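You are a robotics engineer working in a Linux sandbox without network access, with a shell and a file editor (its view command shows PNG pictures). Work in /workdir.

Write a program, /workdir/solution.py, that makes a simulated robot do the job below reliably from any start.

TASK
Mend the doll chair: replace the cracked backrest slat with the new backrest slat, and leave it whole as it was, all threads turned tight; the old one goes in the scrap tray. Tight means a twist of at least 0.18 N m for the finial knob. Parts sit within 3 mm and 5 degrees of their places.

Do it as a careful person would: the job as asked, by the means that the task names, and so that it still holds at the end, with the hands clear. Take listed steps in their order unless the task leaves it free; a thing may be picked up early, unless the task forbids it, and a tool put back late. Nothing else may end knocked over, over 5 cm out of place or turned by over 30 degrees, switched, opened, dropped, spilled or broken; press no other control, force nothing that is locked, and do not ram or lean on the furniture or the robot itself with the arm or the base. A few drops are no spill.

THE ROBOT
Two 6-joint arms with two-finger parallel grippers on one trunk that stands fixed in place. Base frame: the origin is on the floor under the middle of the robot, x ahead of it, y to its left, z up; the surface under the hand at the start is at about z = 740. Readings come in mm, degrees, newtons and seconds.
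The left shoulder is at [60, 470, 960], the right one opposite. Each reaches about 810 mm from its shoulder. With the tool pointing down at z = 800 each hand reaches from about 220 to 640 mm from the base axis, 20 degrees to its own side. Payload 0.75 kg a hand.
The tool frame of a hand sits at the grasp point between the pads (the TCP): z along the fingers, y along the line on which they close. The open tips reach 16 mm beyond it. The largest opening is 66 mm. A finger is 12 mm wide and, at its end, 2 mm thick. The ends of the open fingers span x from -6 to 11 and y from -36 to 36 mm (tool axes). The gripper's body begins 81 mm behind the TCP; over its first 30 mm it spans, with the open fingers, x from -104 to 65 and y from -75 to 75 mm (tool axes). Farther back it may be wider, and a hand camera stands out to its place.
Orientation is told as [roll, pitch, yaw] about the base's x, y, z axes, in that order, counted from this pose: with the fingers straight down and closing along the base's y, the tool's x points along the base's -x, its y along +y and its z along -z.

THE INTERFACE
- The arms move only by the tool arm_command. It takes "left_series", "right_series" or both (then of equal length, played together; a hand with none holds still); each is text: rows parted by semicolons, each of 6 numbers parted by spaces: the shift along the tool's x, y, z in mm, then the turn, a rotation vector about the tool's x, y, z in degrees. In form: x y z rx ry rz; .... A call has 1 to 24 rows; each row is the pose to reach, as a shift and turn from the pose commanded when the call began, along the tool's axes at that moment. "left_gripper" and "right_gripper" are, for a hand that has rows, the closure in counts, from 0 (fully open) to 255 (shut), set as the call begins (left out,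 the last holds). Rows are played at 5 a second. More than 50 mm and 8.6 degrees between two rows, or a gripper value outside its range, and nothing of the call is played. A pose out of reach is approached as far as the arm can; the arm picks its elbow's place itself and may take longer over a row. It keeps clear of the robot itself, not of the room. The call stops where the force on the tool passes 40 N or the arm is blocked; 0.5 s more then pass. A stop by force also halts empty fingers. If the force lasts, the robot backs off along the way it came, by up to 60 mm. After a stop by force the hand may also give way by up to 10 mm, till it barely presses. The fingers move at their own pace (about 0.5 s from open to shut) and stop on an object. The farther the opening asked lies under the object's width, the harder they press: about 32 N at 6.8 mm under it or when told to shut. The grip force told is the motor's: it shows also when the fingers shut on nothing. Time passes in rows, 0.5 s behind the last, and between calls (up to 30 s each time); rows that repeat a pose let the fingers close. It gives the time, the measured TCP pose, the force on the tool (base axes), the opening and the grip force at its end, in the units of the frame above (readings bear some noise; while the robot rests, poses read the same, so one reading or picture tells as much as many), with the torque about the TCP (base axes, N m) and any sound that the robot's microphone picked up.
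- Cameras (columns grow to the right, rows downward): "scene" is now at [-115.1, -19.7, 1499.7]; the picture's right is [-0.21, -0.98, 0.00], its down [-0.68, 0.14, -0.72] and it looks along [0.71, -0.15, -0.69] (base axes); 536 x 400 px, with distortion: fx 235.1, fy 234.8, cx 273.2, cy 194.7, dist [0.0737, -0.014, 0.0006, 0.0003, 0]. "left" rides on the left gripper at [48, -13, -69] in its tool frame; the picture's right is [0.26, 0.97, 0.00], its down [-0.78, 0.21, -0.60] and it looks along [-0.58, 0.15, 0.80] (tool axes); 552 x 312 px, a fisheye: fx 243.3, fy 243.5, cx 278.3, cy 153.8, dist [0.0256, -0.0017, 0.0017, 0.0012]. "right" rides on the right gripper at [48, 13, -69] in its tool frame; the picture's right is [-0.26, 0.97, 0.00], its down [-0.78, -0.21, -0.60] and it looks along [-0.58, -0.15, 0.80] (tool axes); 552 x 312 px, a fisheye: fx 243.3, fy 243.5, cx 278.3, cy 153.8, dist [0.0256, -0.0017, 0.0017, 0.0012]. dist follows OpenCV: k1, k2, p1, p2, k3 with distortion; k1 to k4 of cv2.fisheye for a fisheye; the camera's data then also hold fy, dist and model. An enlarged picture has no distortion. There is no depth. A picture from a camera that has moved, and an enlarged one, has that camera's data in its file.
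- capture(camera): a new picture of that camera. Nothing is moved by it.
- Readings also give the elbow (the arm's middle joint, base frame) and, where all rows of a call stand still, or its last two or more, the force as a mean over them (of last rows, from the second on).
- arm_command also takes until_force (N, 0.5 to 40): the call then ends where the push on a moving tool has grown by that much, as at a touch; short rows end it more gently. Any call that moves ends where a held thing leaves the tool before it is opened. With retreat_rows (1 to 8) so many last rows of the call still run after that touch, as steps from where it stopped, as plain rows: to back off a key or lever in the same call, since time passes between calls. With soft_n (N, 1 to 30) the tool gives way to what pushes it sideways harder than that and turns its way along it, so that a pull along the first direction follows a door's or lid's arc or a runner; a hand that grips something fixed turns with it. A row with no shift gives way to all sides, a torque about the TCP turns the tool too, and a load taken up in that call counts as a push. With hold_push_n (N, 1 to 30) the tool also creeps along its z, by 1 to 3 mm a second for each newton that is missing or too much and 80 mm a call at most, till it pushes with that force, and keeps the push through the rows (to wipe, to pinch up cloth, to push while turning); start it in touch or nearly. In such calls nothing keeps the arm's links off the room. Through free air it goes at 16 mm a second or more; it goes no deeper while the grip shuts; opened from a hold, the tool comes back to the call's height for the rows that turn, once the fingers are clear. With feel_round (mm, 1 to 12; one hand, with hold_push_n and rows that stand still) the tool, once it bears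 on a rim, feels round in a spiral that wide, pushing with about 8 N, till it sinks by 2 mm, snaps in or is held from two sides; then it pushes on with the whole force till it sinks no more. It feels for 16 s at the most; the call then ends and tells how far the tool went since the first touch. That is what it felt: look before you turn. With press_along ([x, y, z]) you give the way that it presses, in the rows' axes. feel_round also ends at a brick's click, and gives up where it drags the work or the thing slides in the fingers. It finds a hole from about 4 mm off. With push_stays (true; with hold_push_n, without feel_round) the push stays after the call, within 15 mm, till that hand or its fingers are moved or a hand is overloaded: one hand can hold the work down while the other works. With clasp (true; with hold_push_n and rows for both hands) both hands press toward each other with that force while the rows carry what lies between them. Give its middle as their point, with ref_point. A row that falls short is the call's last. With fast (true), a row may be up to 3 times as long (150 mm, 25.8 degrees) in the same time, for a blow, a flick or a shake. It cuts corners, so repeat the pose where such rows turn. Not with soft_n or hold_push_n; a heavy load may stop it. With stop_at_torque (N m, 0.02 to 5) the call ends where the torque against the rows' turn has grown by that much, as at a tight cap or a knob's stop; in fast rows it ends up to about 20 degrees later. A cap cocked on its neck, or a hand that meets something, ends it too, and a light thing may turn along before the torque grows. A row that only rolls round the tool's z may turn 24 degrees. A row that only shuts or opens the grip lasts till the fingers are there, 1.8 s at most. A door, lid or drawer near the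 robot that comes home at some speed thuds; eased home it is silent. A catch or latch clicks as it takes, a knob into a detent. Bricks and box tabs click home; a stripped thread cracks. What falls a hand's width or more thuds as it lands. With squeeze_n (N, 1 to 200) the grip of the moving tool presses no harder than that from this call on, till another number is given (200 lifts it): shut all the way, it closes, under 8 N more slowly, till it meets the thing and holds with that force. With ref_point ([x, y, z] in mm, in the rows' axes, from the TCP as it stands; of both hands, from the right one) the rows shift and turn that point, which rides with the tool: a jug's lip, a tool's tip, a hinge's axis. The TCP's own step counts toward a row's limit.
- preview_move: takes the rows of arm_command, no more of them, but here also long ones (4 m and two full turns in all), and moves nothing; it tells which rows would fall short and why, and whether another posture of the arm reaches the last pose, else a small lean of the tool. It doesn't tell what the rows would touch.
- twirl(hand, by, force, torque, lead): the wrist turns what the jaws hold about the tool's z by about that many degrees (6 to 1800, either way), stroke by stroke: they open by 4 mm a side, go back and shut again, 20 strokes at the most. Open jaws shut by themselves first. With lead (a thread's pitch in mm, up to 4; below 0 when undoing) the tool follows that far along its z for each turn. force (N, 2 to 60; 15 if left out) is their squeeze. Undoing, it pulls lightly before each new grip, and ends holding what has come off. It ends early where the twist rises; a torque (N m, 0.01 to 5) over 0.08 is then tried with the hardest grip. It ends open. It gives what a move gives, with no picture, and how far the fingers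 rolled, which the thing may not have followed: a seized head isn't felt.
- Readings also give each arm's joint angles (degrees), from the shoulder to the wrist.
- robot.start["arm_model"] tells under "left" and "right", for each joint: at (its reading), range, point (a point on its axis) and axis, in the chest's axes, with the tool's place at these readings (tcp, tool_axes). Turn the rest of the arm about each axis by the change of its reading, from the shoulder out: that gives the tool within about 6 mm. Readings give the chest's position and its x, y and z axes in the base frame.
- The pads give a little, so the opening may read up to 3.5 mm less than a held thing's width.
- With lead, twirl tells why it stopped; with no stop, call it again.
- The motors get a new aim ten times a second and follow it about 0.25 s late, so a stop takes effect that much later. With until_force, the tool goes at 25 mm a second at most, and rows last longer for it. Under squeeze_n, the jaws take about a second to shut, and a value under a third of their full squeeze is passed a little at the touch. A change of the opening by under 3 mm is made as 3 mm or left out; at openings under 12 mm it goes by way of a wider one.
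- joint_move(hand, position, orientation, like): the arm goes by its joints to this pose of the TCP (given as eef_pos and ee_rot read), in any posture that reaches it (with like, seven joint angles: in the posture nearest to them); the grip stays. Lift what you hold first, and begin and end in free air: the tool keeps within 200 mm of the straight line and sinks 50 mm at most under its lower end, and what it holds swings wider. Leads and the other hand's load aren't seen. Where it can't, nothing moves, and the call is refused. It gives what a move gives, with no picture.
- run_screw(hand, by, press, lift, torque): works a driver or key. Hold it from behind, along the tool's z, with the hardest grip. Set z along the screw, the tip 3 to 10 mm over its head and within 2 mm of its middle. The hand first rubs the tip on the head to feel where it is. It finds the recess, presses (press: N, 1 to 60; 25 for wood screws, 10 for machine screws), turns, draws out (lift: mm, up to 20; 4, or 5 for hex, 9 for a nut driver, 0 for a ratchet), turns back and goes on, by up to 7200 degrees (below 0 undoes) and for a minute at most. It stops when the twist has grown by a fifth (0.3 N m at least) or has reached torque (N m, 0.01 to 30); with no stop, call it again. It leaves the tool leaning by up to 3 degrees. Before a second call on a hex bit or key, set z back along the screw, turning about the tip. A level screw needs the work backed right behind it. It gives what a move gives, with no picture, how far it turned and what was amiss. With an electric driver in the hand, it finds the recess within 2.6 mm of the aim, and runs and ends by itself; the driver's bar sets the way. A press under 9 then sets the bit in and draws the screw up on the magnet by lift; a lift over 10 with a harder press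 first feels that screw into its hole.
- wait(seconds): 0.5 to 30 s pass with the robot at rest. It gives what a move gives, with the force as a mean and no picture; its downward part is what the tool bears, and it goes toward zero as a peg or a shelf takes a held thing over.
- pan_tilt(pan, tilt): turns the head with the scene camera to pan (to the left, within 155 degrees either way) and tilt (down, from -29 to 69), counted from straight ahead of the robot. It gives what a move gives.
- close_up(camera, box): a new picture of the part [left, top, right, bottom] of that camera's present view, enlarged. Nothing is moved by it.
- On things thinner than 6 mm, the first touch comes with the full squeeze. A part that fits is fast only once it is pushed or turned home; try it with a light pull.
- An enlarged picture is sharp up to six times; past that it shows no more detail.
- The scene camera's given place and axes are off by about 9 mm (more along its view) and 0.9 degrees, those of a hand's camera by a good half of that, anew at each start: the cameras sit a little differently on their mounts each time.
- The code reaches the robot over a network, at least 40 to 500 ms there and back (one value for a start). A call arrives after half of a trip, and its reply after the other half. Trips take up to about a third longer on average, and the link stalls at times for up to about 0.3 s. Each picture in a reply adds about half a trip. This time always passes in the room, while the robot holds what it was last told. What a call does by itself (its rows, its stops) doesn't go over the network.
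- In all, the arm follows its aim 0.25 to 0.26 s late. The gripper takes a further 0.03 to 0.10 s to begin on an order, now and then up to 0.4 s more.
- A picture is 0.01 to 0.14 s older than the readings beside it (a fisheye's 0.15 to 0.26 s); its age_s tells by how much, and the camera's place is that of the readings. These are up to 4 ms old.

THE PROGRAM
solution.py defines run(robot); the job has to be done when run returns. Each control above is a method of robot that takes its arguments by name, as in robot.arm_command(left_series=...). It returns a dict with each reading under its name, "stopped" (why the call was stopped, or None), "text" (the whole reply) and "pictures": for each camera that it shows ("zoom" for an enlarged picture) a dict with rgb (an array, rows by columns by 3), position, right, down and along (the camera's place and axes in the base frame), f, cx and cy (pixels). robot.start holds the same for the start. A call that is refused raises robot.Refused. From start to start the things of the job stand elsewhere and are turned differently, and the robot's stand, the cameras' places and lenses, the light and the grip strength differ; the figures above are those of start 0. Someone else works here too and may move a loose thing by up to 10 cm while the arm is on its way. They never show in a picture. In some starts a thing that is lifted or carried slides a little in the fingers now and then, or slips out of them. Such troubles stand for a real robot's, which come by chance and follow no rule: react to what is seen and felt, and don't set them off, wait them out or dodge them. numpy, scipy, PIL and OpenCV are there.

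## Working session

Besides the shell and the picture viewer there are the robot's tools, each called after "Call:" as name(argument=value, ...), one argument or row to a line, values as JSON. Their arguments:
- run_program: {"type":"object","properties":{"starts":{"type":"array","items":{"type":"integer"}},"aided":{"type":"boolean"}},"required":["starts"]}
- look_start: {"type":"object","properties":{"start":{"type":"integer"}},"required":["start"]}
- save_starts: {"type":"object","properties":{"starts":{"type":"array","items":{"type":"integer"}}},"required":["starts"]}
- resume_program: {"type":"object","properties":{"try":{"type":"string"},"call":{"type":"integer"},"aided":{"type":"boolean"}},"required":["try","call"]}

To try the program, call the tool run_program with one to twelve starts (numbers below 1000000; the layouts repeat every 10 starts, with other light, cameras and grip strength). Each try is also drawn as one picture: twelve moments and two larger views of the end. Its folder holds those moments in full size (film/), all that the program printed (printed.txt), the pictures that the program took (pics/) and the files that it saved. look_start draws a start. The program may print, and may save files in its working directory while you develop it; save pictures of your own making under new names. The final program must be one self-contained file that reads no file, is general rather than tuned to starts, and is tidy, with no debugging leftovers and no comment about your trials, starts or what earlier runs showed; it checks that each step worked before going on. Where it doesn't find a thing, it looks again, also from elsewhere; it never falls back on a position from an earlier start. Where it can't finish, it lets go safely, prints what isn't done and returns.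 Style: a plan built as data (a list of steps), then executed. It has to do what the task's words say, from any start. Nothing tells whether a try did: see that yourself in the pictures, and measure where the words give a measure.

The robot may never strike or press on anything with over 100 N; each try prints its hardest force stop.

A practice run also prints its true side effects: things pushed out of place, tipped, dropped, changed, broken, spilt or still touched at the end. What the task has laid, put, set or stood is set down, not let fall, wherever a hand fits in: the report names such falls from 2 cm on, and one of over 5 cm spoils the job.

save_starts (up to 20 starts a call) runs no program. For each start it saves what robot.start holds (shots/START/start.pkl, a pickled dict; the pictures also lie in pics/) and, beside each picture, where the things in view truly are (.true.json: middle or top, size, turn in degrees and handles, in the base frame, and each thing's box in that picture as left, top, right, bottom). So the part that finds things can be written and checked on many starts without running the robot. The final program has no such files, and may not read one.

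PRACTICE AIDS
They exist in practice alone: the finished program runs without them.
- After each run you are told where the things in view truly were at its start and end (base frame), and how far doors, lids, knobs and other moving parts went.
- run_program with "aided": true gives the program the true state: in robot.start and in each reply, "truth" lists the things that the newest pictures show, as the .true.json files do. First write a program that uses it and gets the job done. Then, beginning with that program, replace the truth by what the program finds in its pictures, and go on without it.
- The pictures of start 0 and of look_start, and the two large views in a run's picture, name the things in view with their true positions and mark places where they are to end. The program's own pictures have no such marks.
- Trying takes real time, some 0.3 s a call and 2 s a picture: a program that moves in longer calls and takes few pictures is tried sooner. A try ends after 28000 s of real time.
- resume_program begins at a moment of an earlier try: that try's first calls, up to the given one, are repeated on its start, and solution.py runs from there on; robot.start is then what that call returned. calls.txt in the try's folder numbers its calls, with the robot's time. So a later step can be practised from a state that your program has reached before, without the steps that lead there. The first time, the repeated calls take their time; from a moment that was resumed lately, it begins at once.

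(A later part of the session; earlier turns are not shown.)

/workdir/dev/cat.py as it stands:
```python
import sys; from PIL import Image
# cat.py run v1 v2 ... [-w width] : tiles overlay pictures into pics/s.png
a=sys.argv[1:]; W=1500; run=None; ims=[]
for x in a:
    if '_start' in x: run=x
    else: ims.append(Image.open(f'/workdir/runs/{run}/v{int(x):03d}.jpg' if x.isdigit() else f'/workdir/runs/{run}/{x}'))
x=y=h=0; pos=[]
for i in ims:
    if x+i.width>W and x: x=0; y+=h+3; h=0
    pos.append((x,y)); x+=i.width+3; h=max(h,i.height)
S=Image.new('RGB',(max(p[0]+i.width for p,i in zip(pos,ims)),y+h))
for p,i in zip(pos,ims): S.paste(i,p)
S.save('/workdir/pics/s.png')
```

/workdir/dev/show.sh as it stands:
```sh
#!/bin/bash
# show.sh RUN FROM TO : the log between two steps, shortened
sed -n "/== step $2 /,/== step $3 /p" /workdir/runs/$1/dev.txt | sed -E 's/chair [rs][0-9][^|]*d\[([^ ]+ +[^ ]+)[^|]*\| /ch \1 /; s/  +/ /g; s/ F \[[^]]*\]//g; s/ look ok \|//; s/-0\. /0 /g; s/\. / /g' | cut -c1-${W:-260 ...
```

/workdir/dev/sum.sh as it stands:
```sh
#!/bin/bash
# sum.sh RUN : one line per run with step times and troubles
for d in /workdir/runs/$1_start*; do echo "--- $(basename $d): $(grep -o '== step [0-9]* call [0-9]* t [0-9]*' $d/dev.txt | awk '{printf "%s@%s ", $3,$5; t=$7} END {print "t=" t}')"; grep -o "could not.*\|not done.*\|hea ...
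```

Call:
run_program(
  starts=[50,51,52,53,54,55,56,57,58,59,49,42],
)

```text
start 50: the program ran to its end; ended at 1033 s after 541 calls; force stops 0; side effects: none; picture: runs/035_start50/film.png
truly, at the start (base frame, mm): doll chair middle [397.0, -81.0, 864.0], turned -111.0 degrees; backrest slat middle [297.0, -301.0, 763.0], turned -79.0 degrees; backrest slat middle [457.0, -104.0, 937.0], turned -111.0 degrees; crest rail middle [457.0, -104.0, 977.0], turned -111.0 degrees; finial knob middle [483.0, -33.0, 998.0], turned -111.0 degrees; finial knob middle [430.0, -174.0, 998.0], turned -111.0 degrees; cracked backrest slat middle [457.0, -104.0, 891.0], turned -111.0 degrees; doll scrap top [522.0, -321.0, 744.0], turned -97.0 degrees
truly, at the end (base frame, mm): doll chair middle [398.0, -82.0, 864.0], turned -110.0 degrees; backrest slat middle [457.0, -104.0, 891.0], turned -110.0 degrees; backrest slat middle [457.0, -104.0, 937.0], turned -110.0 degrees; crest rail middle [457.0, -105.0, 977.0], turned -110.0 degrees; finial knob middle [484.0, -34.0, 998.0], turned -154.0 degrees; finial knob middle [432.0, -175.0, 998.0], turned 163.0 degrees; cracked backrest slat middle [513.0, -315.0, 767.0], turned 173.0 degrees; long spacer middle [348.0, 373.0, 750.0], turned -180.0 degrees; short spacer middle [322.0, 302.0, 750.0], turned 0.0 degrees; long spacer middle [346.0, 444.0, 750.0], turned 1.0 degrees; short spacer middle [414.0, 301.0, 750.0], turned 2.0 degrees; scrap tray middle [522.0, -321.0, 755.0], turned -97.0 degrees; long spacer middle [484.0, 372.0, 750.0], turned -1.0 degrees; long spacer middle [482.0, 443.0, 750.0], turned 179.0 degrees; short spacer middle [506.0, 302.0, 750.0], turned -1.0 degrees
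steps 20

start 51: the program ran to its end; ended at 1064 s after 605 calls; force stops 1, the hardest at 40 N; side effects: none; picture: runs/035_start51/film.png
truly, at the start (base frame, mm): doll chair middle [382.0, -89.0, 864.0], turned -58.0 degrees; backrest slat middle [338.0, -323.0, 763.0], turned -64.0 degrees; backrest slat middle [437.0, -56.0, 937.0], turned -58.0 degrees; crest rail middle [437.0, -56.0, 977.0], turned -58.0 degrees; finial knob middle [397.0, 8.0, 998.0], turned -58.0 degrees; finial knob middle [476.0, -120.0, 998.0], turned -58.0 degrees; cracked backrest slat middle [437.0, -56.0, 891.0], turned -58.0 degrees; doll scrap top [503.0, -326.0, 744.0], turned -82.0 degrees
truly, at the end (base frame, mm): doll chair middle [369.0, -100.0, 864.0], turned -58.0 degrees; backrest slat middle [423.0, -67.0, 891.0], turned -58.0 degrees; backrest slat middle [423.0, -66.0, 937.0], turned -58.0 degrees; crest rail middle [424.0, -67.0, 977.0], turned -58.0 degrees; finial knob middle [384.0, -3.0, 998.0], turned -105.0 degrees; finial knob middle [463.0, -130.0, 998.0], turned -145.0 degrees; cracked backrest slat middle [503.0, -325.0, 767.0], turned -172.0 degrees; doll scrap top [503.0, -326.0, 744.0], turned -82.0 degrees; long spacer middle [348.0, 373.0, 750.0], turned -180.0 degrees; short spacer middle [322.0, 302.0, 750.0], turned 0.0 degrees; long spacer middle [346.0, 444.0, 750.0], turned 1.0 degrees; short spacer middle [414.0, 301.0, 750.0], turned 2.0 degrees; scrap tray middle [503.0, -326.0, 755.0], turned -82.0 degrees; long spacer middle [484.0, 372.0, 750.0], turned -1.0 degrees; long spacer middle [482.0, 443.0, 750.0], turned 179.0 degrees; short spacer middle [506.0, 302.0, 750.0], turned -1.0 degrees
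steps 20

start 52: the program ran to its end; ended at 1093 s after 571 calls; force stops 0; side effects: none; picture: runs/035_start52/film.png
truly, at the start (base frame, mm): doll chair middle [387.0, -103.0, 864.0], turned -80.0 degrees; backrest slat middle [318.0, -327.0, 763.0], turned -103.0 degrees; backrest slat middle [450.0, -92.0, 937.0], turned -80.0 degrees; crest rail middle [450.0, -92.0, 977.0], turned -80.0 degrees; finial knob middle [437.0, -18.0, 998.0], turned -80.0 degrees; finial knob middle [463.0, -166.0, 998.0], turned -80.0 degrees; cracked backrest slat middle [450.0, -92.0, 891.0], turned -80.0 degrees; doll scrap top [478.0, -355.0, 744.0], turned -55.0 degrees; long spacer middle [346.0, 444.0, 750.0], turned 1.0 degrees; long spacer middle [482.0, 443.0, 750.0], turned 179.0 degrees; long spacer middle [348.0, 373.0, 750.0], turned -180.0 degrees; long spacer middle [484.0, 372.0, 750.0], turned -1.0 degrees; short spacer middle [414.0, 301.0, 750.0], turned 2.0 degrees; short spacer middle [322.0, 302.0, 750.0], turned 0.0 degrees; seat slat middle [382.0, 666.0, 750.0], turned -90.0 degrees; short spacer middle [594.0, 443.0, 750.0], turned 0.0 degrees
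truly, at the end (base frame, mm): doll chair middle [390.0, -104.0, 864.0], turned -80.0 degrees; backrest slat middle [452.0, -93.0, 891.0], turned -80.0 degrees; backrest slat middle [452.0, -93.0, 937.0], turned -80.0 degrees; crest rail middle [453.0, -93.0, 977.0], turned -80.0 degrees; finial knob middle [439.0, -18.0, 998.0], turned 151.0 degrees; finial knob middle [466.0, -166.0, 998.0], turned -165.0 degrees; cracked backrest slat middle [480.0, -351.0, 767.0], turned -145.0 degrees; doll scrap top [478.0, -355.0, 744.0], turned -55.0 degrees; long spacer middle [348.0, 373.0, 750.0], turned -180.0 degrees; short spacer middle [322.0, 302.0, 750.0], turned 0.0 degrees; scrap tray middle [478.0, -355.0, 755.0], turned -55.0 degrees; long spacer middle [346.0, 444.0, 750.0], turned 1.0 degrees; short spacer middle [414.0, 301.0, 750.0], turned 2.0 degrees; long spacer middle [484.0, 372.0, 750.0], turned -1.0 degrees; long spacer middle [482.0, 443.0, 750.0], turned 179.0 degrees; short spacer middle [506.0, 302.0, 750.0], turned -1.0 degrees
steps 20

start 53: the program ran to its end; ended at 1038 s after 540 calls; force stops 0; side effects: none; picture: runs/035_start53/film.png
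truly, at the start (base frame, mm): doll chair middle [361.0, -61.0, 864.0], turned -87.0 degrees; backrest slat middle [361.0, -267.0, 763.0], turned -56.0 degrees; backrest slat middle [425.0, -58.0, 937.0], turned -87.0 degrees; crest rail middle [425.0, -58.0, 977.0], turned -87.0 degrees; finial knob middle [421.0, 16.0, 998.0], turned -87.0 degrees; finial knob middle [428.0, -133.0, 998.0], turned -87.0 degrees; cracked backrest slat middle [425.0, -58.0, 891.0], turned -87.0 degrees; doll scrap top [537.0, -359.0, 744.0], turned -124.0 degrees; long spacer middle [346.0, 444.0, 750.0], turned 1.0 degrees; long spacer middle [348.0, 373.0, 750.0], turned -180.0 degrees; short spacer middle [322.0, 302.0, 750.0], turned 0.0 degrees; long spacer middle [482.0, 443.0, 750.0], turned 179.0 degrees
truly, at the end (base frame, mm): doll chair middle [360.0, -59.0, 864.0], turned -87.0 degrees; backrest slat middle [424.0, -55.0, 891.0], turned -87.0 degrees; backrest slat middle [424.0, -55.0, 937.0], turned -87.0 degrees; crest rail middle [424.0, -56.0, 977.0], turned -87.0 degrees; finial knob middle [421.0, 19.0, 998.0], turned -130.0 degrees; finial knob middle [428.0, -130.0, 998.0], turned 143.0 degrees; cracked backrest slat middle [536.0, -356.0, 767.0], turned -33.0 degrees; doll scrap top [537.0, -359.0, 744.0], turned -124.0 degrees; long spacer middle [348.0, 373.0, 750.0], turned -180.0 degrees; short spacer middle [322.0, 302.0, 750.0], turned 0.0 degrees; long spacer middle [346.0, 444.0, 750.0], turned 1.0 degrees; short spacer middle [414.0, 301.0, 750.0], turned 2.0 degrees; scrap tray middle [537.0, -359.0, 755.0], turned -124.0 degrees; long spacer middle [484.0, 372.0, 750.0], turned -1.0 degrees; long spacer middle [482.0, 443.0, 750.0], turned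 179.0 degrees; short spacer middle [506.0, 302.0, 750.0], turned -1.0 degrees
steps 20

start 54: the program ran to its end; ended at 984 s after 563 calls; force stops 1, the hardest at 40 N; side effects: none; picture: runs/035_start54/film.png
truly, at the start (base frame, mm): doll chair middle [387.0, -49.0, 864.0], turned -115.0 degrees; backrest slat middle [341.0, -322.0, 763.0], turned -59.0 degrees; backrest slat middle [445.0, -76.0, 937.0], turned -115.0 degrees; crest rail middle [445.0, -76.0, 977.0], turned -115.0 degrees; finial knob middle [477.0, -8.0, 998.0], turned -115.0 degrees; finial knob middle [413.0, -144.0, 998.0], turned -115.0 degrees; cracked backrest slat middle [445.0, -76.0, 891.0], turned -115.0 degrees; doll scrap top [508.0, -354.0, 744.0], turned -99.0 degrees; short spacer middle [322.0, 302.0, 750.0], turned 0.0 degrees
truly, at the end (base frame, mm): doll chair middle [388.0, -51.0, 864.0], turned -115.0 degrees; backrest slat middle [446.0, -77.0, 891.0], turned -115.0 degrees; backrest slat middle [446.0, -78.0, 937.0], turned -115.0 degrees; crest rail middle [445.0, -78.0, 977.0], turned -115.0 degrees; finial knob middle [477.0, -10.0, 998.0], turned -156.0 degrees; finial knob middle [414.0, -146.0, 998.0], turned 158.0 degrees; cracked backrest slat middle [511.0, -354.0, 767.0], turned -9.0 degrees; doll scrap top [508.0, -353.0, 744.0], turned -99.0 degrees; short spacer middle [322.0, 302.0, 750.0], turned 0.0 degrees; long spacer middle [348.0, 373.0, 750.0], turned -180.0 degrees; long spacer middle [346.0, 444.0, 750.0], turned 1.0 degrees; scrap tray middle [508.0, -353.0, 755.0], turned -99.0 degrees; short spacer middle [414.0, 301.0, 750.0], turned 2.0 degrees; long spacer middle [484.0, 372.0, 750.0], turned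 -1.0 degrees; long spacer middle [482.0, 443.0, 750.0], turned 179.0 degrees; short spacer middle [506.0, 302.0, 750.0], turned -1.0 degrees
steps 20

start 55: the program ran to its end; ended at 1171 s after 534 calls; force stops 0; side effects: none; picture: runs/035_start55/film.png
truly, at the start (base frame, mm): doll chair middle [420.0, -95.0, 864.0], turned -89.0 degrees; backrest slat middle [308.0, -325.0, 763.0], turned -85.0 degrees; backrest slat middle [484.0, -94.0, 937.0], turned -89.0 degrees; crest rail middle [484.0, -94.0, 977.0], turned -89.0 degrees; finial knob middle [482.0, -19.0, 998.0], turned -89.0 degrees; finial knob middle [485.0, -169.0, 998.0], turned -89.0 degrees; cracked backrest slat middle [484.0, -94.0, 891.0], turned -89.0 degrees; doll scrap top [530.0, -344.0, 744.0], turned -107.0 degrees
truly, at the end (base frame, mm): doll chair middle [417.0, -95.0, 864.0], turned -89.0 degrees; backrest slat middle [481.0, -94.0, 891.0], turned -89.0 degrees; backrest slat middle [481.0, -93.0, 937.0], turned -89.0 degrees; crest rail middle [481.0, -94.0, 977.0], turned -89.0 degrees; finial knob middle [480.0, -19.0, 998.0], turned -130.0 degrees; finial knob middle [483.0, -169.0, 998.0], turned -174.0 degrees; cracked backrest slat middle [532.0, -342.0, 767.0], turned -17.0 degrees; doll scrap top [530.0, -344.0, 744.0], turned -107.0 degrees; long spacer middle [348.0, 373.0, 750.0], turned -180.0 degrees; short spacer middle [322.0, 302.0, 750.0], turned 0.0 degrees; long spacer middle [346.0, 444.0, 750.0], turned 1.0 degrees; short spacer middle [414.0, 301.0, 750.0], turned 2.0 degrees; scrap tray middle [530.0, -344.0, 755.0], turned -107.0 degrees; long spacer middle [484.0, 372.0, 750.0], turned -1.0 degrees; long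 spacer middle [482.0, 443.0, 750.0], turned 179.0 degrees; short spacer middle [506.0, 302.0, 750.0], turned -1.0 degrees
steps 20

start 56: the program ran to its end; ended at 1018 s after 595 calls; force stops 0; side effects: none; picture: runs/035_start56/film.png
truly, at the start (base frame, mm): doll chair middle [360.0, -76.0, 864.0], turned -98.0 degrees; backrest slat middle [297.0, -308.0, 763.0], turned -70.0 degrees; backrest slat middle [423.0, -85.0, 937.0], turned -98.0 degrees; crest rail middle [423.0, -85.0, 977.0], turned -98.0 degrees; finial knob middle [434.0, -11.0, 998.0], turned -98.0 degrees; finial knob middle [413.0, -159.0, 998.0], turned -98.0 degrees; cracked backrest slat middle [423.0, -85.0, 891.0], turned -98.0 degrees; doll scrap top [481.0, -325.0, 744.0], turned -71.0 degrees; long spacer middle [346.0, 444.0, 750.0], turned 1.0 degrees; long spacer middle [348.0, 373.0, 750.0], turned -180.0 degrees; scrap tray middle [481.0, -325.0, 755.0], turned -71.0 degrees; short spacer middle [322.0, 302.0, 750.0], turned 0.0 degrees; long spacer middle [482.0, 443.0, 750.0], turned 179.0 degrees
truly, at the end (base frame, mm): doll chair middle [360.0, -83.0, 864.0], turned -98.0 degrees; backrest slat middle [423.0, -92.0, 891.0], turned -98.0 degrees; backrest slat middle [423.0, -91.0, 937.0], turned -98.0 degrees; crest rail middle [423.0, -92.0, 977.0], turned -98.0 degrees; finial knob middle [434.0, -18.0, 998.0], turned -143.0 degrees; finial knob middle [413.0, -166.0, 998.0], turned 132.0 degrees; cracked backrest slat middle [480.0, -326.0, 767.0], turned -161.0 degrees; doll scrap top [481.0, -325.0, 744.0], turned -71.0 degrees; long spacer middle [348.0, 373.0, 750.0], turned -180.0 degrees; short spacer middle [322.0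, 302.0, 750.0], turned 0.0 degrees; long spacer middle [346.0, 444.0, 750.0], turned 1.0 degrees; short spacer middle [414.0, 301.0, 750.0], turned 2.0 degrees; scrap tray middle [481.0, -325.0, 755.0], turned -71.0 degrees; long spacer middle [484.0, 372.0, 750.0], turned -1.0 degrees; long spacer middle [482.0, 443.0, 750.0], turned 179.0 degrees; short spacer middle [506.0, 302.0, 750.0], turned -1.0 degrees
steps 20

start 57: the program ran to its end; ended at 1204 s after 580 calls; force stops 0; side effects: none; picture: runs/035_start57/film.png
truly, at the start (base frame, mm): doll chair middle [394.0, -81.0, 864.0], turned -67.0 degrees; backrest slat middle [332.0, -313.0, 763.0], turned -88.0 degrees; backrest slat middle [453.0, -56.0, 937.0], turned -67.0 degrees; crest rail middle [453.0, -56.0, 977.0], turned -67.0 degrees; finial knob middle [423.0, 13.0, 998.0], turned -67.0 degrees; finial knob middle [482.0, -124.0, 998.0], turned -67.0 degrees; cracked backrest slat middle [453.0, -56.0, 891.0], turned -67.0 degrees; doll scrap top [481.0, -308.0, 744.0], turned -79.0 degrees; long spacer middle [346.0, 444.0, 750.0], turned 1.0 degrees; long spacer middle [482.0, 443.0, 750.0], turned 179.0 degrees; long spacer middle [348.0, 373.0, 750.0], turned -180.0 degrees; long spacer middle [484.0, 372.0, 750.0], turned -1.0 degrees; short spacer middle [414.0, 301.0, 750.0], turned 2.0 degrees; short spacer middle [322.0, 302.0, 750.0], turned 0.0 degrees; seat slat middle [382.0, 666.0, 750.0], turned -90.0 degrees; short spacer middle [594.0, 443.0, 750.0], turned 0.0 degrees
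truly, at the end (base frame, mm): doll chair middle [395.0, -89.0, 864.0], turned -67.0 degrees; backrest slat middle [454.0, -64.0, 891.0], turned 113.0 degrees; backrest slat middle [454.0, -65.0, 937.0], turned -67.0 degrees; crest rail middle [454.0, -64.0, 977.0], turned -67.0 degrees; finial knob middle [425.0, 5.0, 998.0], turned -110.0 degrees; finial knob middle [484.0, -133.0, 998.0], turned -155.0 degrees; cracked backrest slat middle [479.0, -304.0, 767.0], turned -169.0 degrees; doll scrap top [481.0, -308.0, 744.0], turned -79.0 degrees; long spacer middle [348.0, 373.0, 750.0], turned -180.0 degrees; short spacer middle [322.0, 302.0, 750.0], turned 0.0 degrees; long spacer middle [346.0, 444.0, 750.0], turned 1.0 degrees; short spacer middle [414.0, 301.0, 750.0], turned 2.0 degrees; scrap tray middle [481.0, -308.0, 755.0], turned -79.0 degrees; long spacer middle [484.0, 372.0, 750.0], turned -1.0 degrees; long spacer middle [482.0, 443.0, 750.0], turned 179.0 degrees; short spacer middle [506.0, 302.0, 750.0], turned -1.0 degrees
steps 20

start 58: the program ran to its end; ended at 896 s after 504 calls; force stops 2, the hardest at 45 N; side effects: none; picture: runs/035_start58/film.png
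truly, at the start (base frame, mm): doll chair middle [412.0, -93.0, 864.0], turned -107.0 degrees; backrest slat middle [309.0, -315.0, 763.0], turned -96.0 degrees; backrest slat middle [474.0, -112.0, 937.0], turned -107.0 degrees; crest rail middle [474.0, -112.0, 977.0], turned -107.0 degrees; finial knob middle [495.0, -40.0, 998.0], turned -107.0 degrees; finial knob middle [452.0, -183.0, 998.0], turned -107.0 degrees; cracked backrest slat middle [474.0, -112.0, 891.0], turned -107.0 degrees; doll scrap top [477.0, -303.0, 744.0], turned -98.0 degrees; long spacer middle [346.0, 444.0, 750.0], turned 1.0 degrees; long spacer middle [348.0, 373.0, 750.0], turned -180.0 degrees; scrap tray middle [477.0, -303.0, 755.0], turned -98.0 degrees; short spacer middle [322.0, 302.0, 750.0], turned 0.0 degrees; long spacer middle [482.0, 443.0, 750.0], turned 179.0 degrees
truly, at the end (base frame, mm): doll chair middle [402.0, -76.0, 864.0], turned 166.0 degrees; backrest slat middle [385.0, -138.0, 891.0], turned 166.0 degrees; backrest slat middle [385.0, -138.0, 937.0], turned 166.0 degrees; crest rail middle [386.0, -138.0, 977.0], turned 166.0 degrees; finial knob middle [379.0, -626.0, 753.0], turned -165.0 degrees; finial knob middle [314.0, -120.0, 998.0], turned -54.0 degrees; cracked backrest slat middle [475.0, -299.0, 767.0], turned 172.0 degrees; doll scrap top [477.0, -303.0, 744.0], turned -98.0 degrees; long spacer middle [348.0, 373.0, 750.0], turned -180.0 degrees; short spacer middle [322.0, 302.0, 750.0], turned 0.0 degrees; long spacer middle [346.0, 444.0, 750.0], turned 1.0 degrees; short spacer middle [414.0, 301.0, 750.0], turned 2.0 degrees; scrap tray middle [477.0, -303.0, 755.0], turned -98.0 degrees; long spacer middle [484.0, 372.0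, 750.0], turned -1.0 degrees; long spacer middle [482.0, 443.0, 750.0], turned 179.0 degrees; short spacer middle [506.0, 302.0, 750.0], turned -1.0 degrees
steps 16

start 59: the program ran to its end; ended at 1128 s after 585 calls; force stops 0; side effects: none; picture: runs/035_start59/film.png
truly, at the start (base frame, mm): doll chair middle [365.0, -66.0, 864.0], turned -80.0 degrees; backrest slat middle [305.0, -254.0, 763.0], turned -104.0 degrees; backrest slat middle [428.0, -56.0, 937.0], turned -80.0 degrees; crest rail middle [428.0, -56.0, 977.0], turned -80.0 degrees; finial knob middle [415.0, 18.0, 998.0], turned -80.0 degrees; finial knob middle [440.0, -130.0, 998.0], turned -80.0 degrees; cracked backrest slat middle [428.0, -56.0, 891.0], turned -80.0 degrees; doll scrap top [486.0, -326.0, 744.0], turned -95.0 degrees; long spacer middle [346.0, 444.0, 750.0], turned 1.0 degrees; long spacer middle [348.0, 373.0, 750.0], turned -180.0 degrees; short spacer middle [322.0, 302.0, 750.0], turned 0.0 degrees; long spacer middle [482.0, 443.0, 750.0], turned 179.0 degrees; scrap tray middle [486.0, -326.0, 755.0], turned -95.0 degrees
truly, at the end (base frame, mm): doll chair middle [368.0, -66.0, 864.0], turned -81.0 degrees; backrest slat middle [431.0, -55.0, 891.0], turned 99.0 degrees; backrest slat middle [431.0, -56.0, 937.0], turned -81.0 degrees; crest rail middle [431.0, -56.0, 977.0], turned -81.0 degrees; finial knob middle [419.0, 19.0, 998.0], turned -123.0 degrees; finial knob middle [444.0, -129.0, 998.0], turned -166.0 degrees; cracked backrest slat middle [483.0, -325.0, 767.0], turned 174.0 degrees; doll scrap top [486.0, -326.0, 744.0], turned -95.0 degrees; long spacer middle [348.0, 373.0, 750.0], turned -180.0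 degrees; short spacer middle [322.0, 302.0, 750.0], turned 0.0 degrees; long spacer middle [346.0, 444.0, 750.0], turned 1.0 degrees; short spacer middle [414.0, 301.0, 750.0], turned 2.0 degrees; scrap tray middle [486.0, -326.0, 755.0], turned -95.0 degrees; long spacer middle [484.0, 372.0, 750.0], turned -1.0 degrees; long spacer middle [482.0, 443.0, 750.0], turned 179.0 degrees; short spacer middle [506.0, 302.0, 750.0], turned -1.0 degrees
steps 20

start 49: the program ran to its end; ended at 638 s after 324 calls; force stops 1, the hardest at 44 N; side effects: none; picture: runs/035_start49/film.png
truly, at the start (base frame, mm): doll chair middle [365.0, -66.0, 864.0], turned -80.0 degrees; backrest slat middle [305.0, -254.0, 763.0], turned -104.0 degrees; backrest slat middle [428.0, -56.0, 937.0], turned -80.0 degrees; crest rail middle [428.0, -56.0, 977.0], turned -80.0 degrees; finial knob middle [415.0, 18.0, 998.0], turned -80.0 degrees; finial knob middle [440.0, -130.0, 998.0], turned -80.0 degrees; cracked backrest slat middle [428.0, -56.0, 891.0], turned -80.0 degrees; doll scrap top [486.0, -326.0, 744.0], turned -95.0 degrees; short spacer middle [322.0, 302.0, 750.0], turned 0.0 degrees
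truly, at the end (base frame, mm): doll chair middle [424.0, -107.0, 864.0], turned 163.0 degrees; backrest slat middle [333.0, -401.0, 763.0], turned -100.0 degrees; backrest slat middle [522.0, -454.0, 763.0], turned 177.0 degrees; crest rail middle [536.0, -529.0, 756.0], turned 177.0 degrees; finial knob middle [340.0, -536.0, 757.0], turned 155.0 degrees; finial knob middle [401.0, -479.0, 757.0], turned 110.0 degrees; cracked backrest slat middle [490.0, -326.0, 767.0], turned -5.0 degrees; doll scrap top [486.0, -326.0, 744.0], turned -95.0 degrees; long spacer middle [348.0, 373.0, 750.0], turned -180.0 degrees; short spacer middle [322.0, 302.0, 750.0], turned 0.0 degrees; long spacer middle [346.0, 444.0, 750.0], turned 1.0 degrees; short spacer middle [414.0, 301.0, 750.0], turned 2.0 degrees; scrap tray middle [486.0, -326.0, 755.0], turned -95.0 degrees; long spacer middle [484.0, 372.0, 750.0], turned -1.0 degrees; long spacer middle [482.0, 443.0, 750.0], turned 179.0 degrees; short spacer middle [506.0, 302.0, 750.0], turned -1.0 degrees
steps 11

start 42: the program ran to its end; ended at 1091 s after 569 calls; force stops 0; side effects: none; picture: runs/035_start42/film.png
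truly, at the start (base frame, mm): doll chair middle [387.0, -103.0, 864.0], turned -80.0 degrees; backrest slat middle [318.0, -327.0, 763.0], turned -103.0 degrees; backrest slat middle [450.0, -92.0, 937.0], turned -80.0 degrees; crest rail middle [450.0, -92.0, 977.0], turned -80.0 degrees; finial knob middle [437.0, -18.0, 998.0], turned -80.0 degrees; finial knob middle [463.0, -166.0, 998.0], turned -80.0 degrees; cracked backrest slat middle [450.0, -92.0, 891.0], turned -80.0 degrees; doll scrap top [478.0, -355.0, 744.0], turned -55.0 degrees; long spacer middle [346.0, 444.0, 750.0], turned 1.0 degrees; long spacer middle [348.0, 373.0, 750.0], turned -180.0 degrees; short spacer middle [322.0, 302.0, 750.0], turned 0.0 degrees; long spacer middle [482.0, 443.0, 750.0], turned 179.0 degrees
truly, at the end (base frame, mm): doll chair middle [390.0, -101.0, 864.0], turned -80.0 degrees; backrest slat middle [453.0, -91.0, 891.0], turned -80.0 degrees; backrest slat middle [453.0, -91.0, 937.0], turned -80.0 degrees; crest rail middle [452.0, -91.0, 977.0], turned -80.0 degrees; finial knob middle [440.0, -16.0, 998.0], turned -138.0 degrees; finial knob middle [466.0, -164.0, 998.0], turned -165.0 degrees; cracked backrest slat middle [478.0, -351.0, 767.0], turned -145.0 degrees; doll scrap top [478.0, -355.0, 744.0], turned -55.0 degrees; long spacer middle [348.0, 373.0, 750.0], turned -180.0 degrees; short spacer middle [322.0, 302.0, 750.0], turned 0.0 degrees; scrap tray middle [478.0, -355.0, 755.0], turned -55.0 degrees; long spacer middle [346.0, 444.0, 750.0], turned 1.0 degrees; short spacer middle [414.0, 301.0, 750.0], turned 2.0 degrees; long spacer middle [484.0, 372.0, 750.0], turned -1.0 degrees; long spacer middle [482.0, 443.0, 750.0],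 turned 179.0 degrees; short spacer middle [506.0, 302.0, 750.0], turned -1.0 degrees
steps 20
```

```bash
cd /workdir; dev/sum.sh 035; python3 dev/stats.py 035
```

```text
--- 035_start42: 1@5 2@17 3@26 4@42 5@82 6@95 7@133 8@146 9@173 10@199 11@227 12@263 13@307 14@343 15@380 16@432 17@494 18@549 19@567 20@569 t=1090
--- 035_start49: 1@5 2@17 3@26 4@42 5@83 6@96 7@135 8@148 9@177 10@203 11@233 t=461
STOP stopped in row 22 (right hand): the force on the tool passed its limi
could not fit the new slat: the right arm was stopped: stopped in row 22 (right hand): the force on the tool passed its limit at 44 N (the r
could not fit the new slat: the chair or the new slat is not where it should be
could not fit the new slat: the chair or the new slat is not where it should be
could not fit the new slat: the chair or the new slat is not where it should be
not done: fit the new slat
not done: put the sound slat back
not done: put the rail back
not done: put the right knob back
not done: tighten the right knob
not done: put the left knob back
not done: tighten the left knob
not done: put the chair back where it stood
not done: clear the hands
--- 035_start50: 1@5 2@17 3@26 4@41 5@81 6@94 7@132 8@145 9@172 10@197 11@225 12@257 13@288 14@328 15@368 16@419 17@468 18@522 19@539 20@541 t=1033
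--- 035_start51: 1@5 2@17 3@26 4@41 5@80 6@93 7@131 8@144 9@173 10@198 11@231 12@266 13@300 14@348 15@409 16@457 17@530 18@585 19@603 20@605 t=1064
could not put the rail back: the rail is not seated
STOP stopped in row 15 (left hand): the force on the tool passed its limit
could not put the right knob back: the left arm was stopped: stopped in row 15 (left hand): the force on the tool passed its limit at 40 N (
--- 035_start52: 1@5 2@17 3@26 4@42 5@96 6@109 7@147 8@159 9@188 10@213 11@241 12@272 13@306 14@342 15@378 16@427 17@495 18@551 19@569 20@571 t=1093
--- 035_start53: 1@5 2@17 3@26 4@41 5@80 6@93 7@131 8@144 9@171 10@197 11@227 12@270 13@310 14@344 15@381 16@430 17@467 18@521 19@538 20@540 t=1038
--- 035_start54: 1@5 2@17 3@26 4@41 5@80 6@93 7@131 8@144 9@171 10@196 11@226 12@259 13@294 14@328 15@391 16@438 17@490 18@544 19@561 20@563 t=984
STOP stopped in row 14 (left hand): the force on the tool passed its limit
could not put the right knob back: the left arm was stopped: stopped in row 14 (left hand): the force on the tool passed its limit at 40 N (
--- 035_start55: 1@5 2@17 3@26 4@41 5@81 6@94 7@132 8@145 9@172 10@197 11@227 12@258 13@291 14@327 15@363 16@413 17@464 18@514 19@532 20@534 t=1171
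--- 035_start56: 1@5 2@17 3@26 4@41 5@80 6@93 7@131 8@143 9@170 10@224 11@253 12@296 13@329 14@398 15@433 16@484 17@520 18@576 19@593 20@595 t=1018
STOP stopped in row 7 (right hand): the held thing left the tool; the comm
heard: thud 
could not lay the sound slat aside: the right arm was stopped: stopped in row 7 (right hand): the held thing left the tool; the commanded po
STOP stopped in row 9 (right hand): the held thing left the tool; the comm
could not put the rail back: the right arm was stopped: stopped in row 9 (right hand): the held thing left the tool; the commanded pose is n
--- 035_start57: 1@5 2@17 3@26 4@42 5@82 6@95 7@133 8@146 9@173 10@198 11@226 12@258 13@290 14@355 15@405 16@458 17@506 18@560 19@578 20@580 t=1204
--- 035_start58: 1@5 2@17 3@26 4@41 5@81 6@94 7@132 8@145 9@172 10@197 11@226 12@259 13@292 14@326 15@409 16@463 t=815
STOP stopped in row 9 (right hand): the held thing left the tool; the comm
heard: thud 
could not put the right knob back: the right arm was stopped: stopped in row 9 (right hand): the held thing left the tool; the commanded pos
STOP stopped in row 1 (right hand): the force on the tool passed its limit
could not put the right knob back: the right hand was stopped: stopped in row 1 (right hand): the force on the tool passed its limit at 44 N
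STOP stopped in row 10 (right hand): the force on the tool passed its limi
could not put the left knob back: the right arm was stopped: stopped in row 10 (right hand): the force on the tool passed its limit at 45 N 
STOP stopped in row 13 (right hand): the arm was blocked (hand on somethin
could not put the left knob back: the right arm was stopped: stopped in row 13 (right hand): the arm was blocked (hand on something outside)
STOP stopped in row 13 (right hand): the arm was blocked (hand on somethin
could not put the left knob back: the right arm was stopped: stopped in row 13 (right hand): the arm was blocked (hand on something outside)
STOP stopped in row 13 (right hand): the arm was blocked (hand on somethin
could not put the left knob back: the right arm was stopped: stopped in row 13 (right hand): the arm was blocked (hand on something outside)
not done: put the left knob back
not done: tighten the left knob
not done: put the chair back where it stood
not done: clear the hands
--- 035_start59: 1@5 2@17 3@26 4@42 5@82 6@95 7@133 8@146 9@174 10@200 11@243 12@276 13@328 14@363 15@409 16@458 17@512 18@565 19@583 20@585 t=1128
could not put the cracked slat in the scrap tray: the hand's camera does not recognise the tray
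035_start42 twists ['0.32/0.36', '0.35/0.36'] settles 27 Fmax R 13@35 L 27@374
035_start49 twists [] settles 14 Fmax R 12@93 L 27@59
035_start50 twists ['0.31/0.36', '0.34/0.33'] settles 26 Fmax R 11@91 L 26@376
035_start51 twists ['0.31/0.36', '0.34/0.36'] settles 28 Fmax R 13@34 L 27@65
035_start52 twists ['0.35/0.32', '0.29/0.39'] settles 28 Fmax R 13@563 L 26@54
035_start53 twists ['0.35/0.36', '0.34/0.36'] settles 26 Fmax R 12@194 L 27@59
035_start54 twists ['0.34/0.4', '0.36/0.38'] settles 26 Fmax R 15@90 L 26@476
035_start55 twists ['0.31/0.35', '0.28/0.37'] settles 25 Fmax R 14@142 L 26@357
035_start56 twists ['0.36/0.34', '0.37/0.36'] settles 28 Fmax R 14@90 L 26@52
035_start57 twists ['0.35/0.36', '0.36/0.32'] settles 29 Fmax R 12@35 L 25@71
035_start58 twists ['0.33/0.34'] settles 22 Fmax R 33@362 L 26@60
035_start59 twists ['0.33/0.34', '0.34/0.36'] settles 28 Fmax R 12@308 L 25@51
look chair rs 142 med 0.96 0.8@42:088 0.8@42:089 0.8@54:089
look chair rsl 308 med 0.94 0.83@42:098 0.84@51:052 0.84@51:057
look chair sl 11 med 0.97 0.81@51:063 0.83@51:064 0.95@55:061
look knob r 426 med 0.91 0.71@51:013 0.79@42:094 0.8@51:009
look knob rs 122 med 0.86 0.68@51:016 0.69@59:016 0.73@55:016
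look knob rsl 98 med 0.85 0.74@51:093 0.74@51:095 0.74@55:081
look rail r 23 med 1.0 0.99@57:034 1.0@42:034 1.0@42:059
look rail rs 56 med 0.93 0.79@52:005 0.82@50:005 0.83@56:106
look rail rsl 75 med 0.95 0.6@57:060 0.66@57:061 0.72@57:062
look slat r 49 med 0.95 0.86@53:044 0.88@54:046 0.89@49:044
look slat rs 24 med 0.93 0.53@53:043 0.68@55:043 0.7@54:043
look slat rsl 146 med 0.85 0.68@59:059 0.7@59:060 0.72@59:036
look tray rs 12 med 0.84 0.8@56:046 0.81@42:042 0.82@51:045
lookL chair rsl 3 med 0.96 0.95@58:071 0.96@58:072 0.96@58:073
lookL knob r 2 med 0.89 0.79@58:068 0.89@58:070
lookL knob rsl 3 med 0.77 0.71@58:072 0.77@58:071 0.79@58:073
search140L knob r 2 med 1.0 0.94@58:085 1.0@58:067
search15 knob r 21 med 0.84 0.76@52:064 0.78@50:081 0.79@42:064
search15 rail r 12 med 1.0 0.94@57:057 1.0@42:058 1.0@50:057
search15 slat r 24 med 0.99 0.96@50:045 0.97@42:045 0.97@42:051
search15 tray r 12 med 0.94 0.82@57:041 0.91@54:041 0.92@49:041
search15L knob r 1 med 1.0 1.0@58:069
search25 knob r 1 med 0.94 0.94@50:066
search25 rail r 1 med 0.73 0.73@57:059
search380 chair s 12 med 0.96 0.69@50:001 0.77@54:001 0.82@57:001
search380 slat s 12 med 1.0 0.94@53:003 0.94@54:003 0.97@51:003
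search380 tray s 15 med 0.84 0.73@54:002 0.74@52:002 0.74@58:002
sight left 59 med 0.92 0.84@51 0.84@51 0.85@51
sight right 73 med 0.91 0.71@53 0.8@49 0.8@59
```

```bash
cd /workdir; W=230 dev/show.sh 035_start49 10 12
```

```text
== step 10 call 203 t 410 real 1086 done: lay the sound slat aside
 v039 c208 t416 ch -0.3 0.2 cracked slat r68/95,s13/24,l74/86 d[0 1.5 -0.4 2.4 0 0 ] rel[0 1.5 127.6 2.4 0 0 ]
 settle 1 [-0.2 0.9 0.1 0 0.3 -0.2]; sink [-1.4 0.6 0.3 0.2 0.3 -0.3]
 v040 c216 t432 ch 0.6 1.9 cracked slat r74/89,s22/45,l78/80 d[-0.2 0.8 0.7 -0.3 -0.2 -0.1] rel[-1.2 -1.2 264.2 2.3 0 -0.1]
 v041 c219 t441 search15 ok | tray r49/53 d[-0.2 -1.4 -0.1 0 -0.4 -0.3]
 v042 c223 t445 tray r120/120,s103/147 d[3.6 -0.2 0 -0.2 0.1 0.2]
 v043 c226 t447 cracked slat r72/93,s40/63 d[-0.6 0 -0.4 -0.2 -0.2 -0.3]
 settle 3 [ 0.2 -0.2 0.3 0.2 0 0 ]; sink [ 0.8 0.8 4.5 0.3 -0.3 0 ]
 v044 c233 t461 cracked slat r160/180 d[0.1 -0.7 0.1 -0.2 0 0 ]

== step 11 call 233 t 461 real 1217 done: put the cracked slat in the scrap tray
 v045 c236 t472 search15 ok | new slat r62/62 d[-0.6 2.4 0 1 0 -0.1]
 v046 c239 t477 new slat r165/177 d[1.1 -2.4 -0.1 0.1 0.3 -0.1]
 settle 1 [-1 1.1 1.6 0.4 -0.1 -0.2]; sink [-2.7 1 1 -0.1 0.3 -0.4]
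 v047 c249 t494 ch -0.8 -0.2 new slat r85/91,s31/56,l48/69 d[1.1 -0.2 0.9 0.1 -0.1 -0.2] rel[-0.6 -2 277.6 -0.2 0.1 0.3]
 settle 3 [ 0.4 0.4 0.1 -0.1 -0.1 0.2]; sink [-0.6 1 1.1 0 0.3 0 ]
 v048 c256 t506 ch -0.6 -0.9 new slat r94/95,s42/54,l111/139 d[0.1 0.1 -1.3 -0.1 -0.1 -0.1] rel[2 0.4 224.6 0 -0.3 -0.3]
 sink [ 0.9 0.9 2.9 0.2 0 -0.3]
 v049 c260 t509 ch 0 -0.1 new slat r76/79,s39/50,l106/130 d[2.2 0.3 -0.6 0.1 -4 0.1] rel[2 0.1 213.5 -0.1 -4.2 -0.3]
 [call 261 t 514.7 STOP stopped in row 22 (right hand): the force on the tool passed its limit at 44 N (the readings are from after the stop); the commanded pose is now the measured one stops so far: 1, the hardest at 44 N | stopp
could not fit the new slat: the right arm was stopped: stopped in row 22 (right hand): the force on the tool passed its limit at 44 N (the readings are from after the stop); the commanded pose is now the measured one
 sight left 0.86
 v050 c272 t536 look FAIL | ch 1 4.2 new slat r27/70,s18/53,l0/61 d[-1.8 1.2 9.3 0 -1.4 0.6] rel[-1.3 -5.5 289.9 -0.8 -4.4 0.6]
 v051 c276 t536 look FAIL | ch 1.5 4.2 new slat r28/71,s22/55,l0/61 d[-2.4 1.2 9 0 0.1 0.7] rel[-2.1 -5.4 289.6 -0.8 -2.8 0.6]
could not fit the new slat: the chair or the new slat is not where it should be
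 sight left 0.88
 v052 c287 t563 look FAIL | ch 1.1 2 new slat r31/94,s12/37,l0/51 d[5.3 0 12.8 0.6 -31.8 -1.8] rel[6.9 -1.5 289.8 0.2 -35.3 -1.9]
 v053 c291 t563 look FAIL | ch 1.6 1.7 new slat r29/99,s15/36,l0/57 d[7.3 0 11.3 0.6 -33.8 -1.9] rel[9 -1.4 288.4 0.1 -37.2 -2 ]
could not fit the new slat: the chair or the new slat is not where it should be
 sight left 0.87
 v054 c302 t591 look FAIL | ch 0.8 1.5 new slat r27/95,s9/39,l0/47 d[3.5 0.1 13.5 0.4 -27.5 -1.7] rel[1.8 -2 288.2 0.2 -30.9 -1.6]
 v055 c306 t591 look FAIL | ch 1.6 1.3 new slat r26/96,s11/37,l0/59 d[7.2 0.4 11.2 0.6 -33.3 -2.2] rel[5.6 -1 285.9 0.2 -36.8 -1.9]
could not fit the new slat: the chair or the new slat is not where it should be
 v056 c315 t616 look FAIL | new slat r5/76,s4/112 d[2.3 0.2 2.9 0 -8 -0.7]
 settle 3 [-0.8 -0.9 -0.1 0.2 0 -0.2]; sink [-1.3 -0.7 -0.9 -0.1 -0.1 0.3]
 v057 c322 t631 new slat r172/177 d[2.8 -3 0.5 0.1 -0.1 -7.9]
not done: fit the new slat
not done: put the sound slat back
not done: put the rail back
not done: put the right knob back
not done: tighten the right knob
not done: put the left knob back
not done: tighten the left knob
not done: put the chair back where it stood
not done: clear the hands
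```

View /workdir/runs/035_start49/film.png

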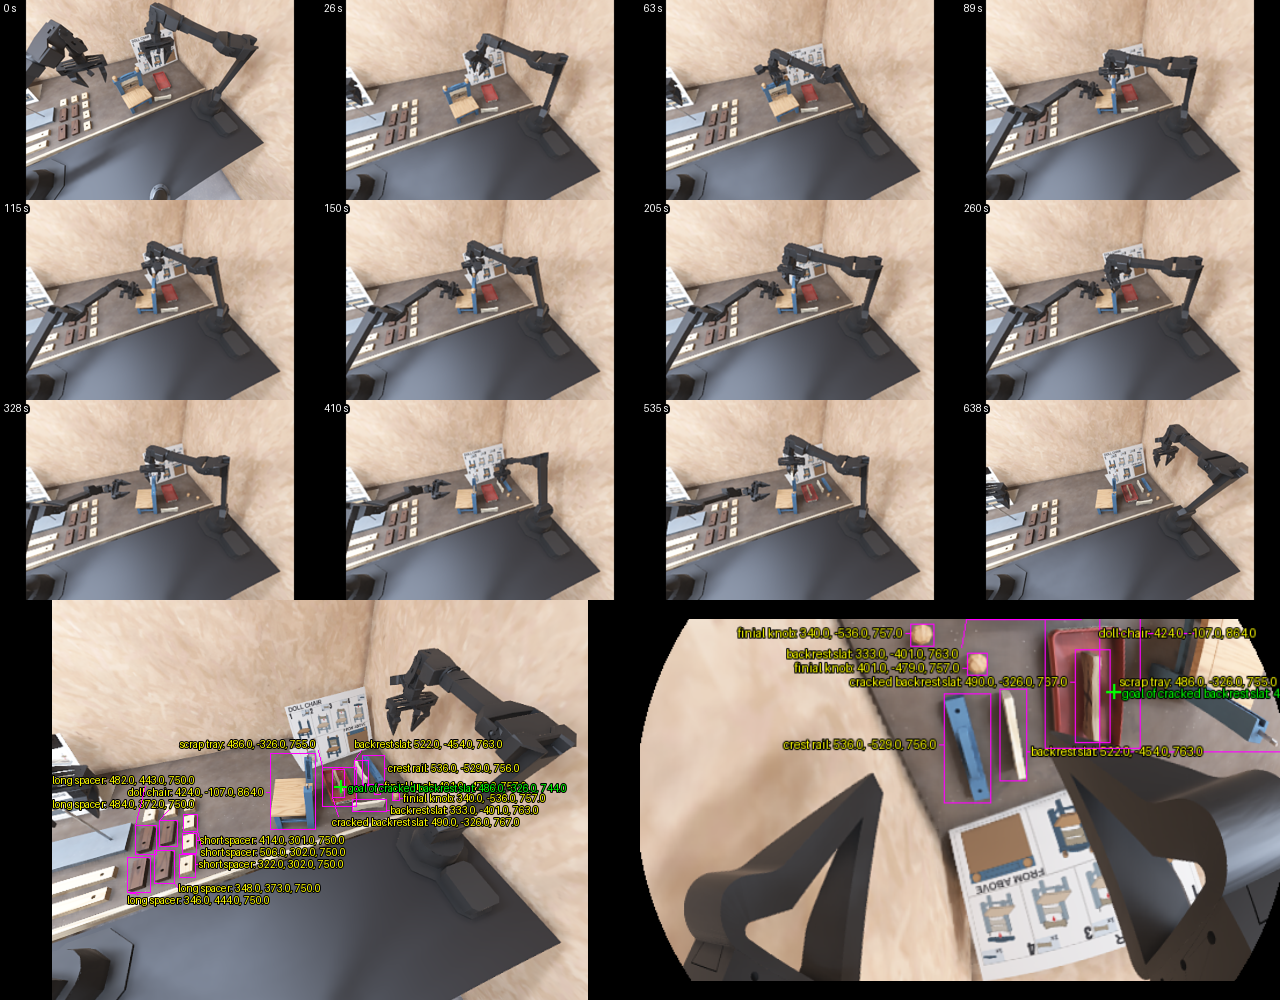

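```bash
cd /workdir; python3 dev/cat.py 035_start49 48 49 50 52 56; grep -h -B0 "slat r.*rel\[" runs/03[45]_start*/dev.txt | grep -o "v[0-9]* .*" | awk '{print}' | grep -E "rel\[ ?-?[0-9.]+ +-?[0-9.]+ +2(0|1|2)[0-9]\." | sed 's/.*\(new\|sound\) slat/\1/' | sed 's/ r[0-9].*rel/ /' | column -c 200
```

```text
bash: column: command not found
```

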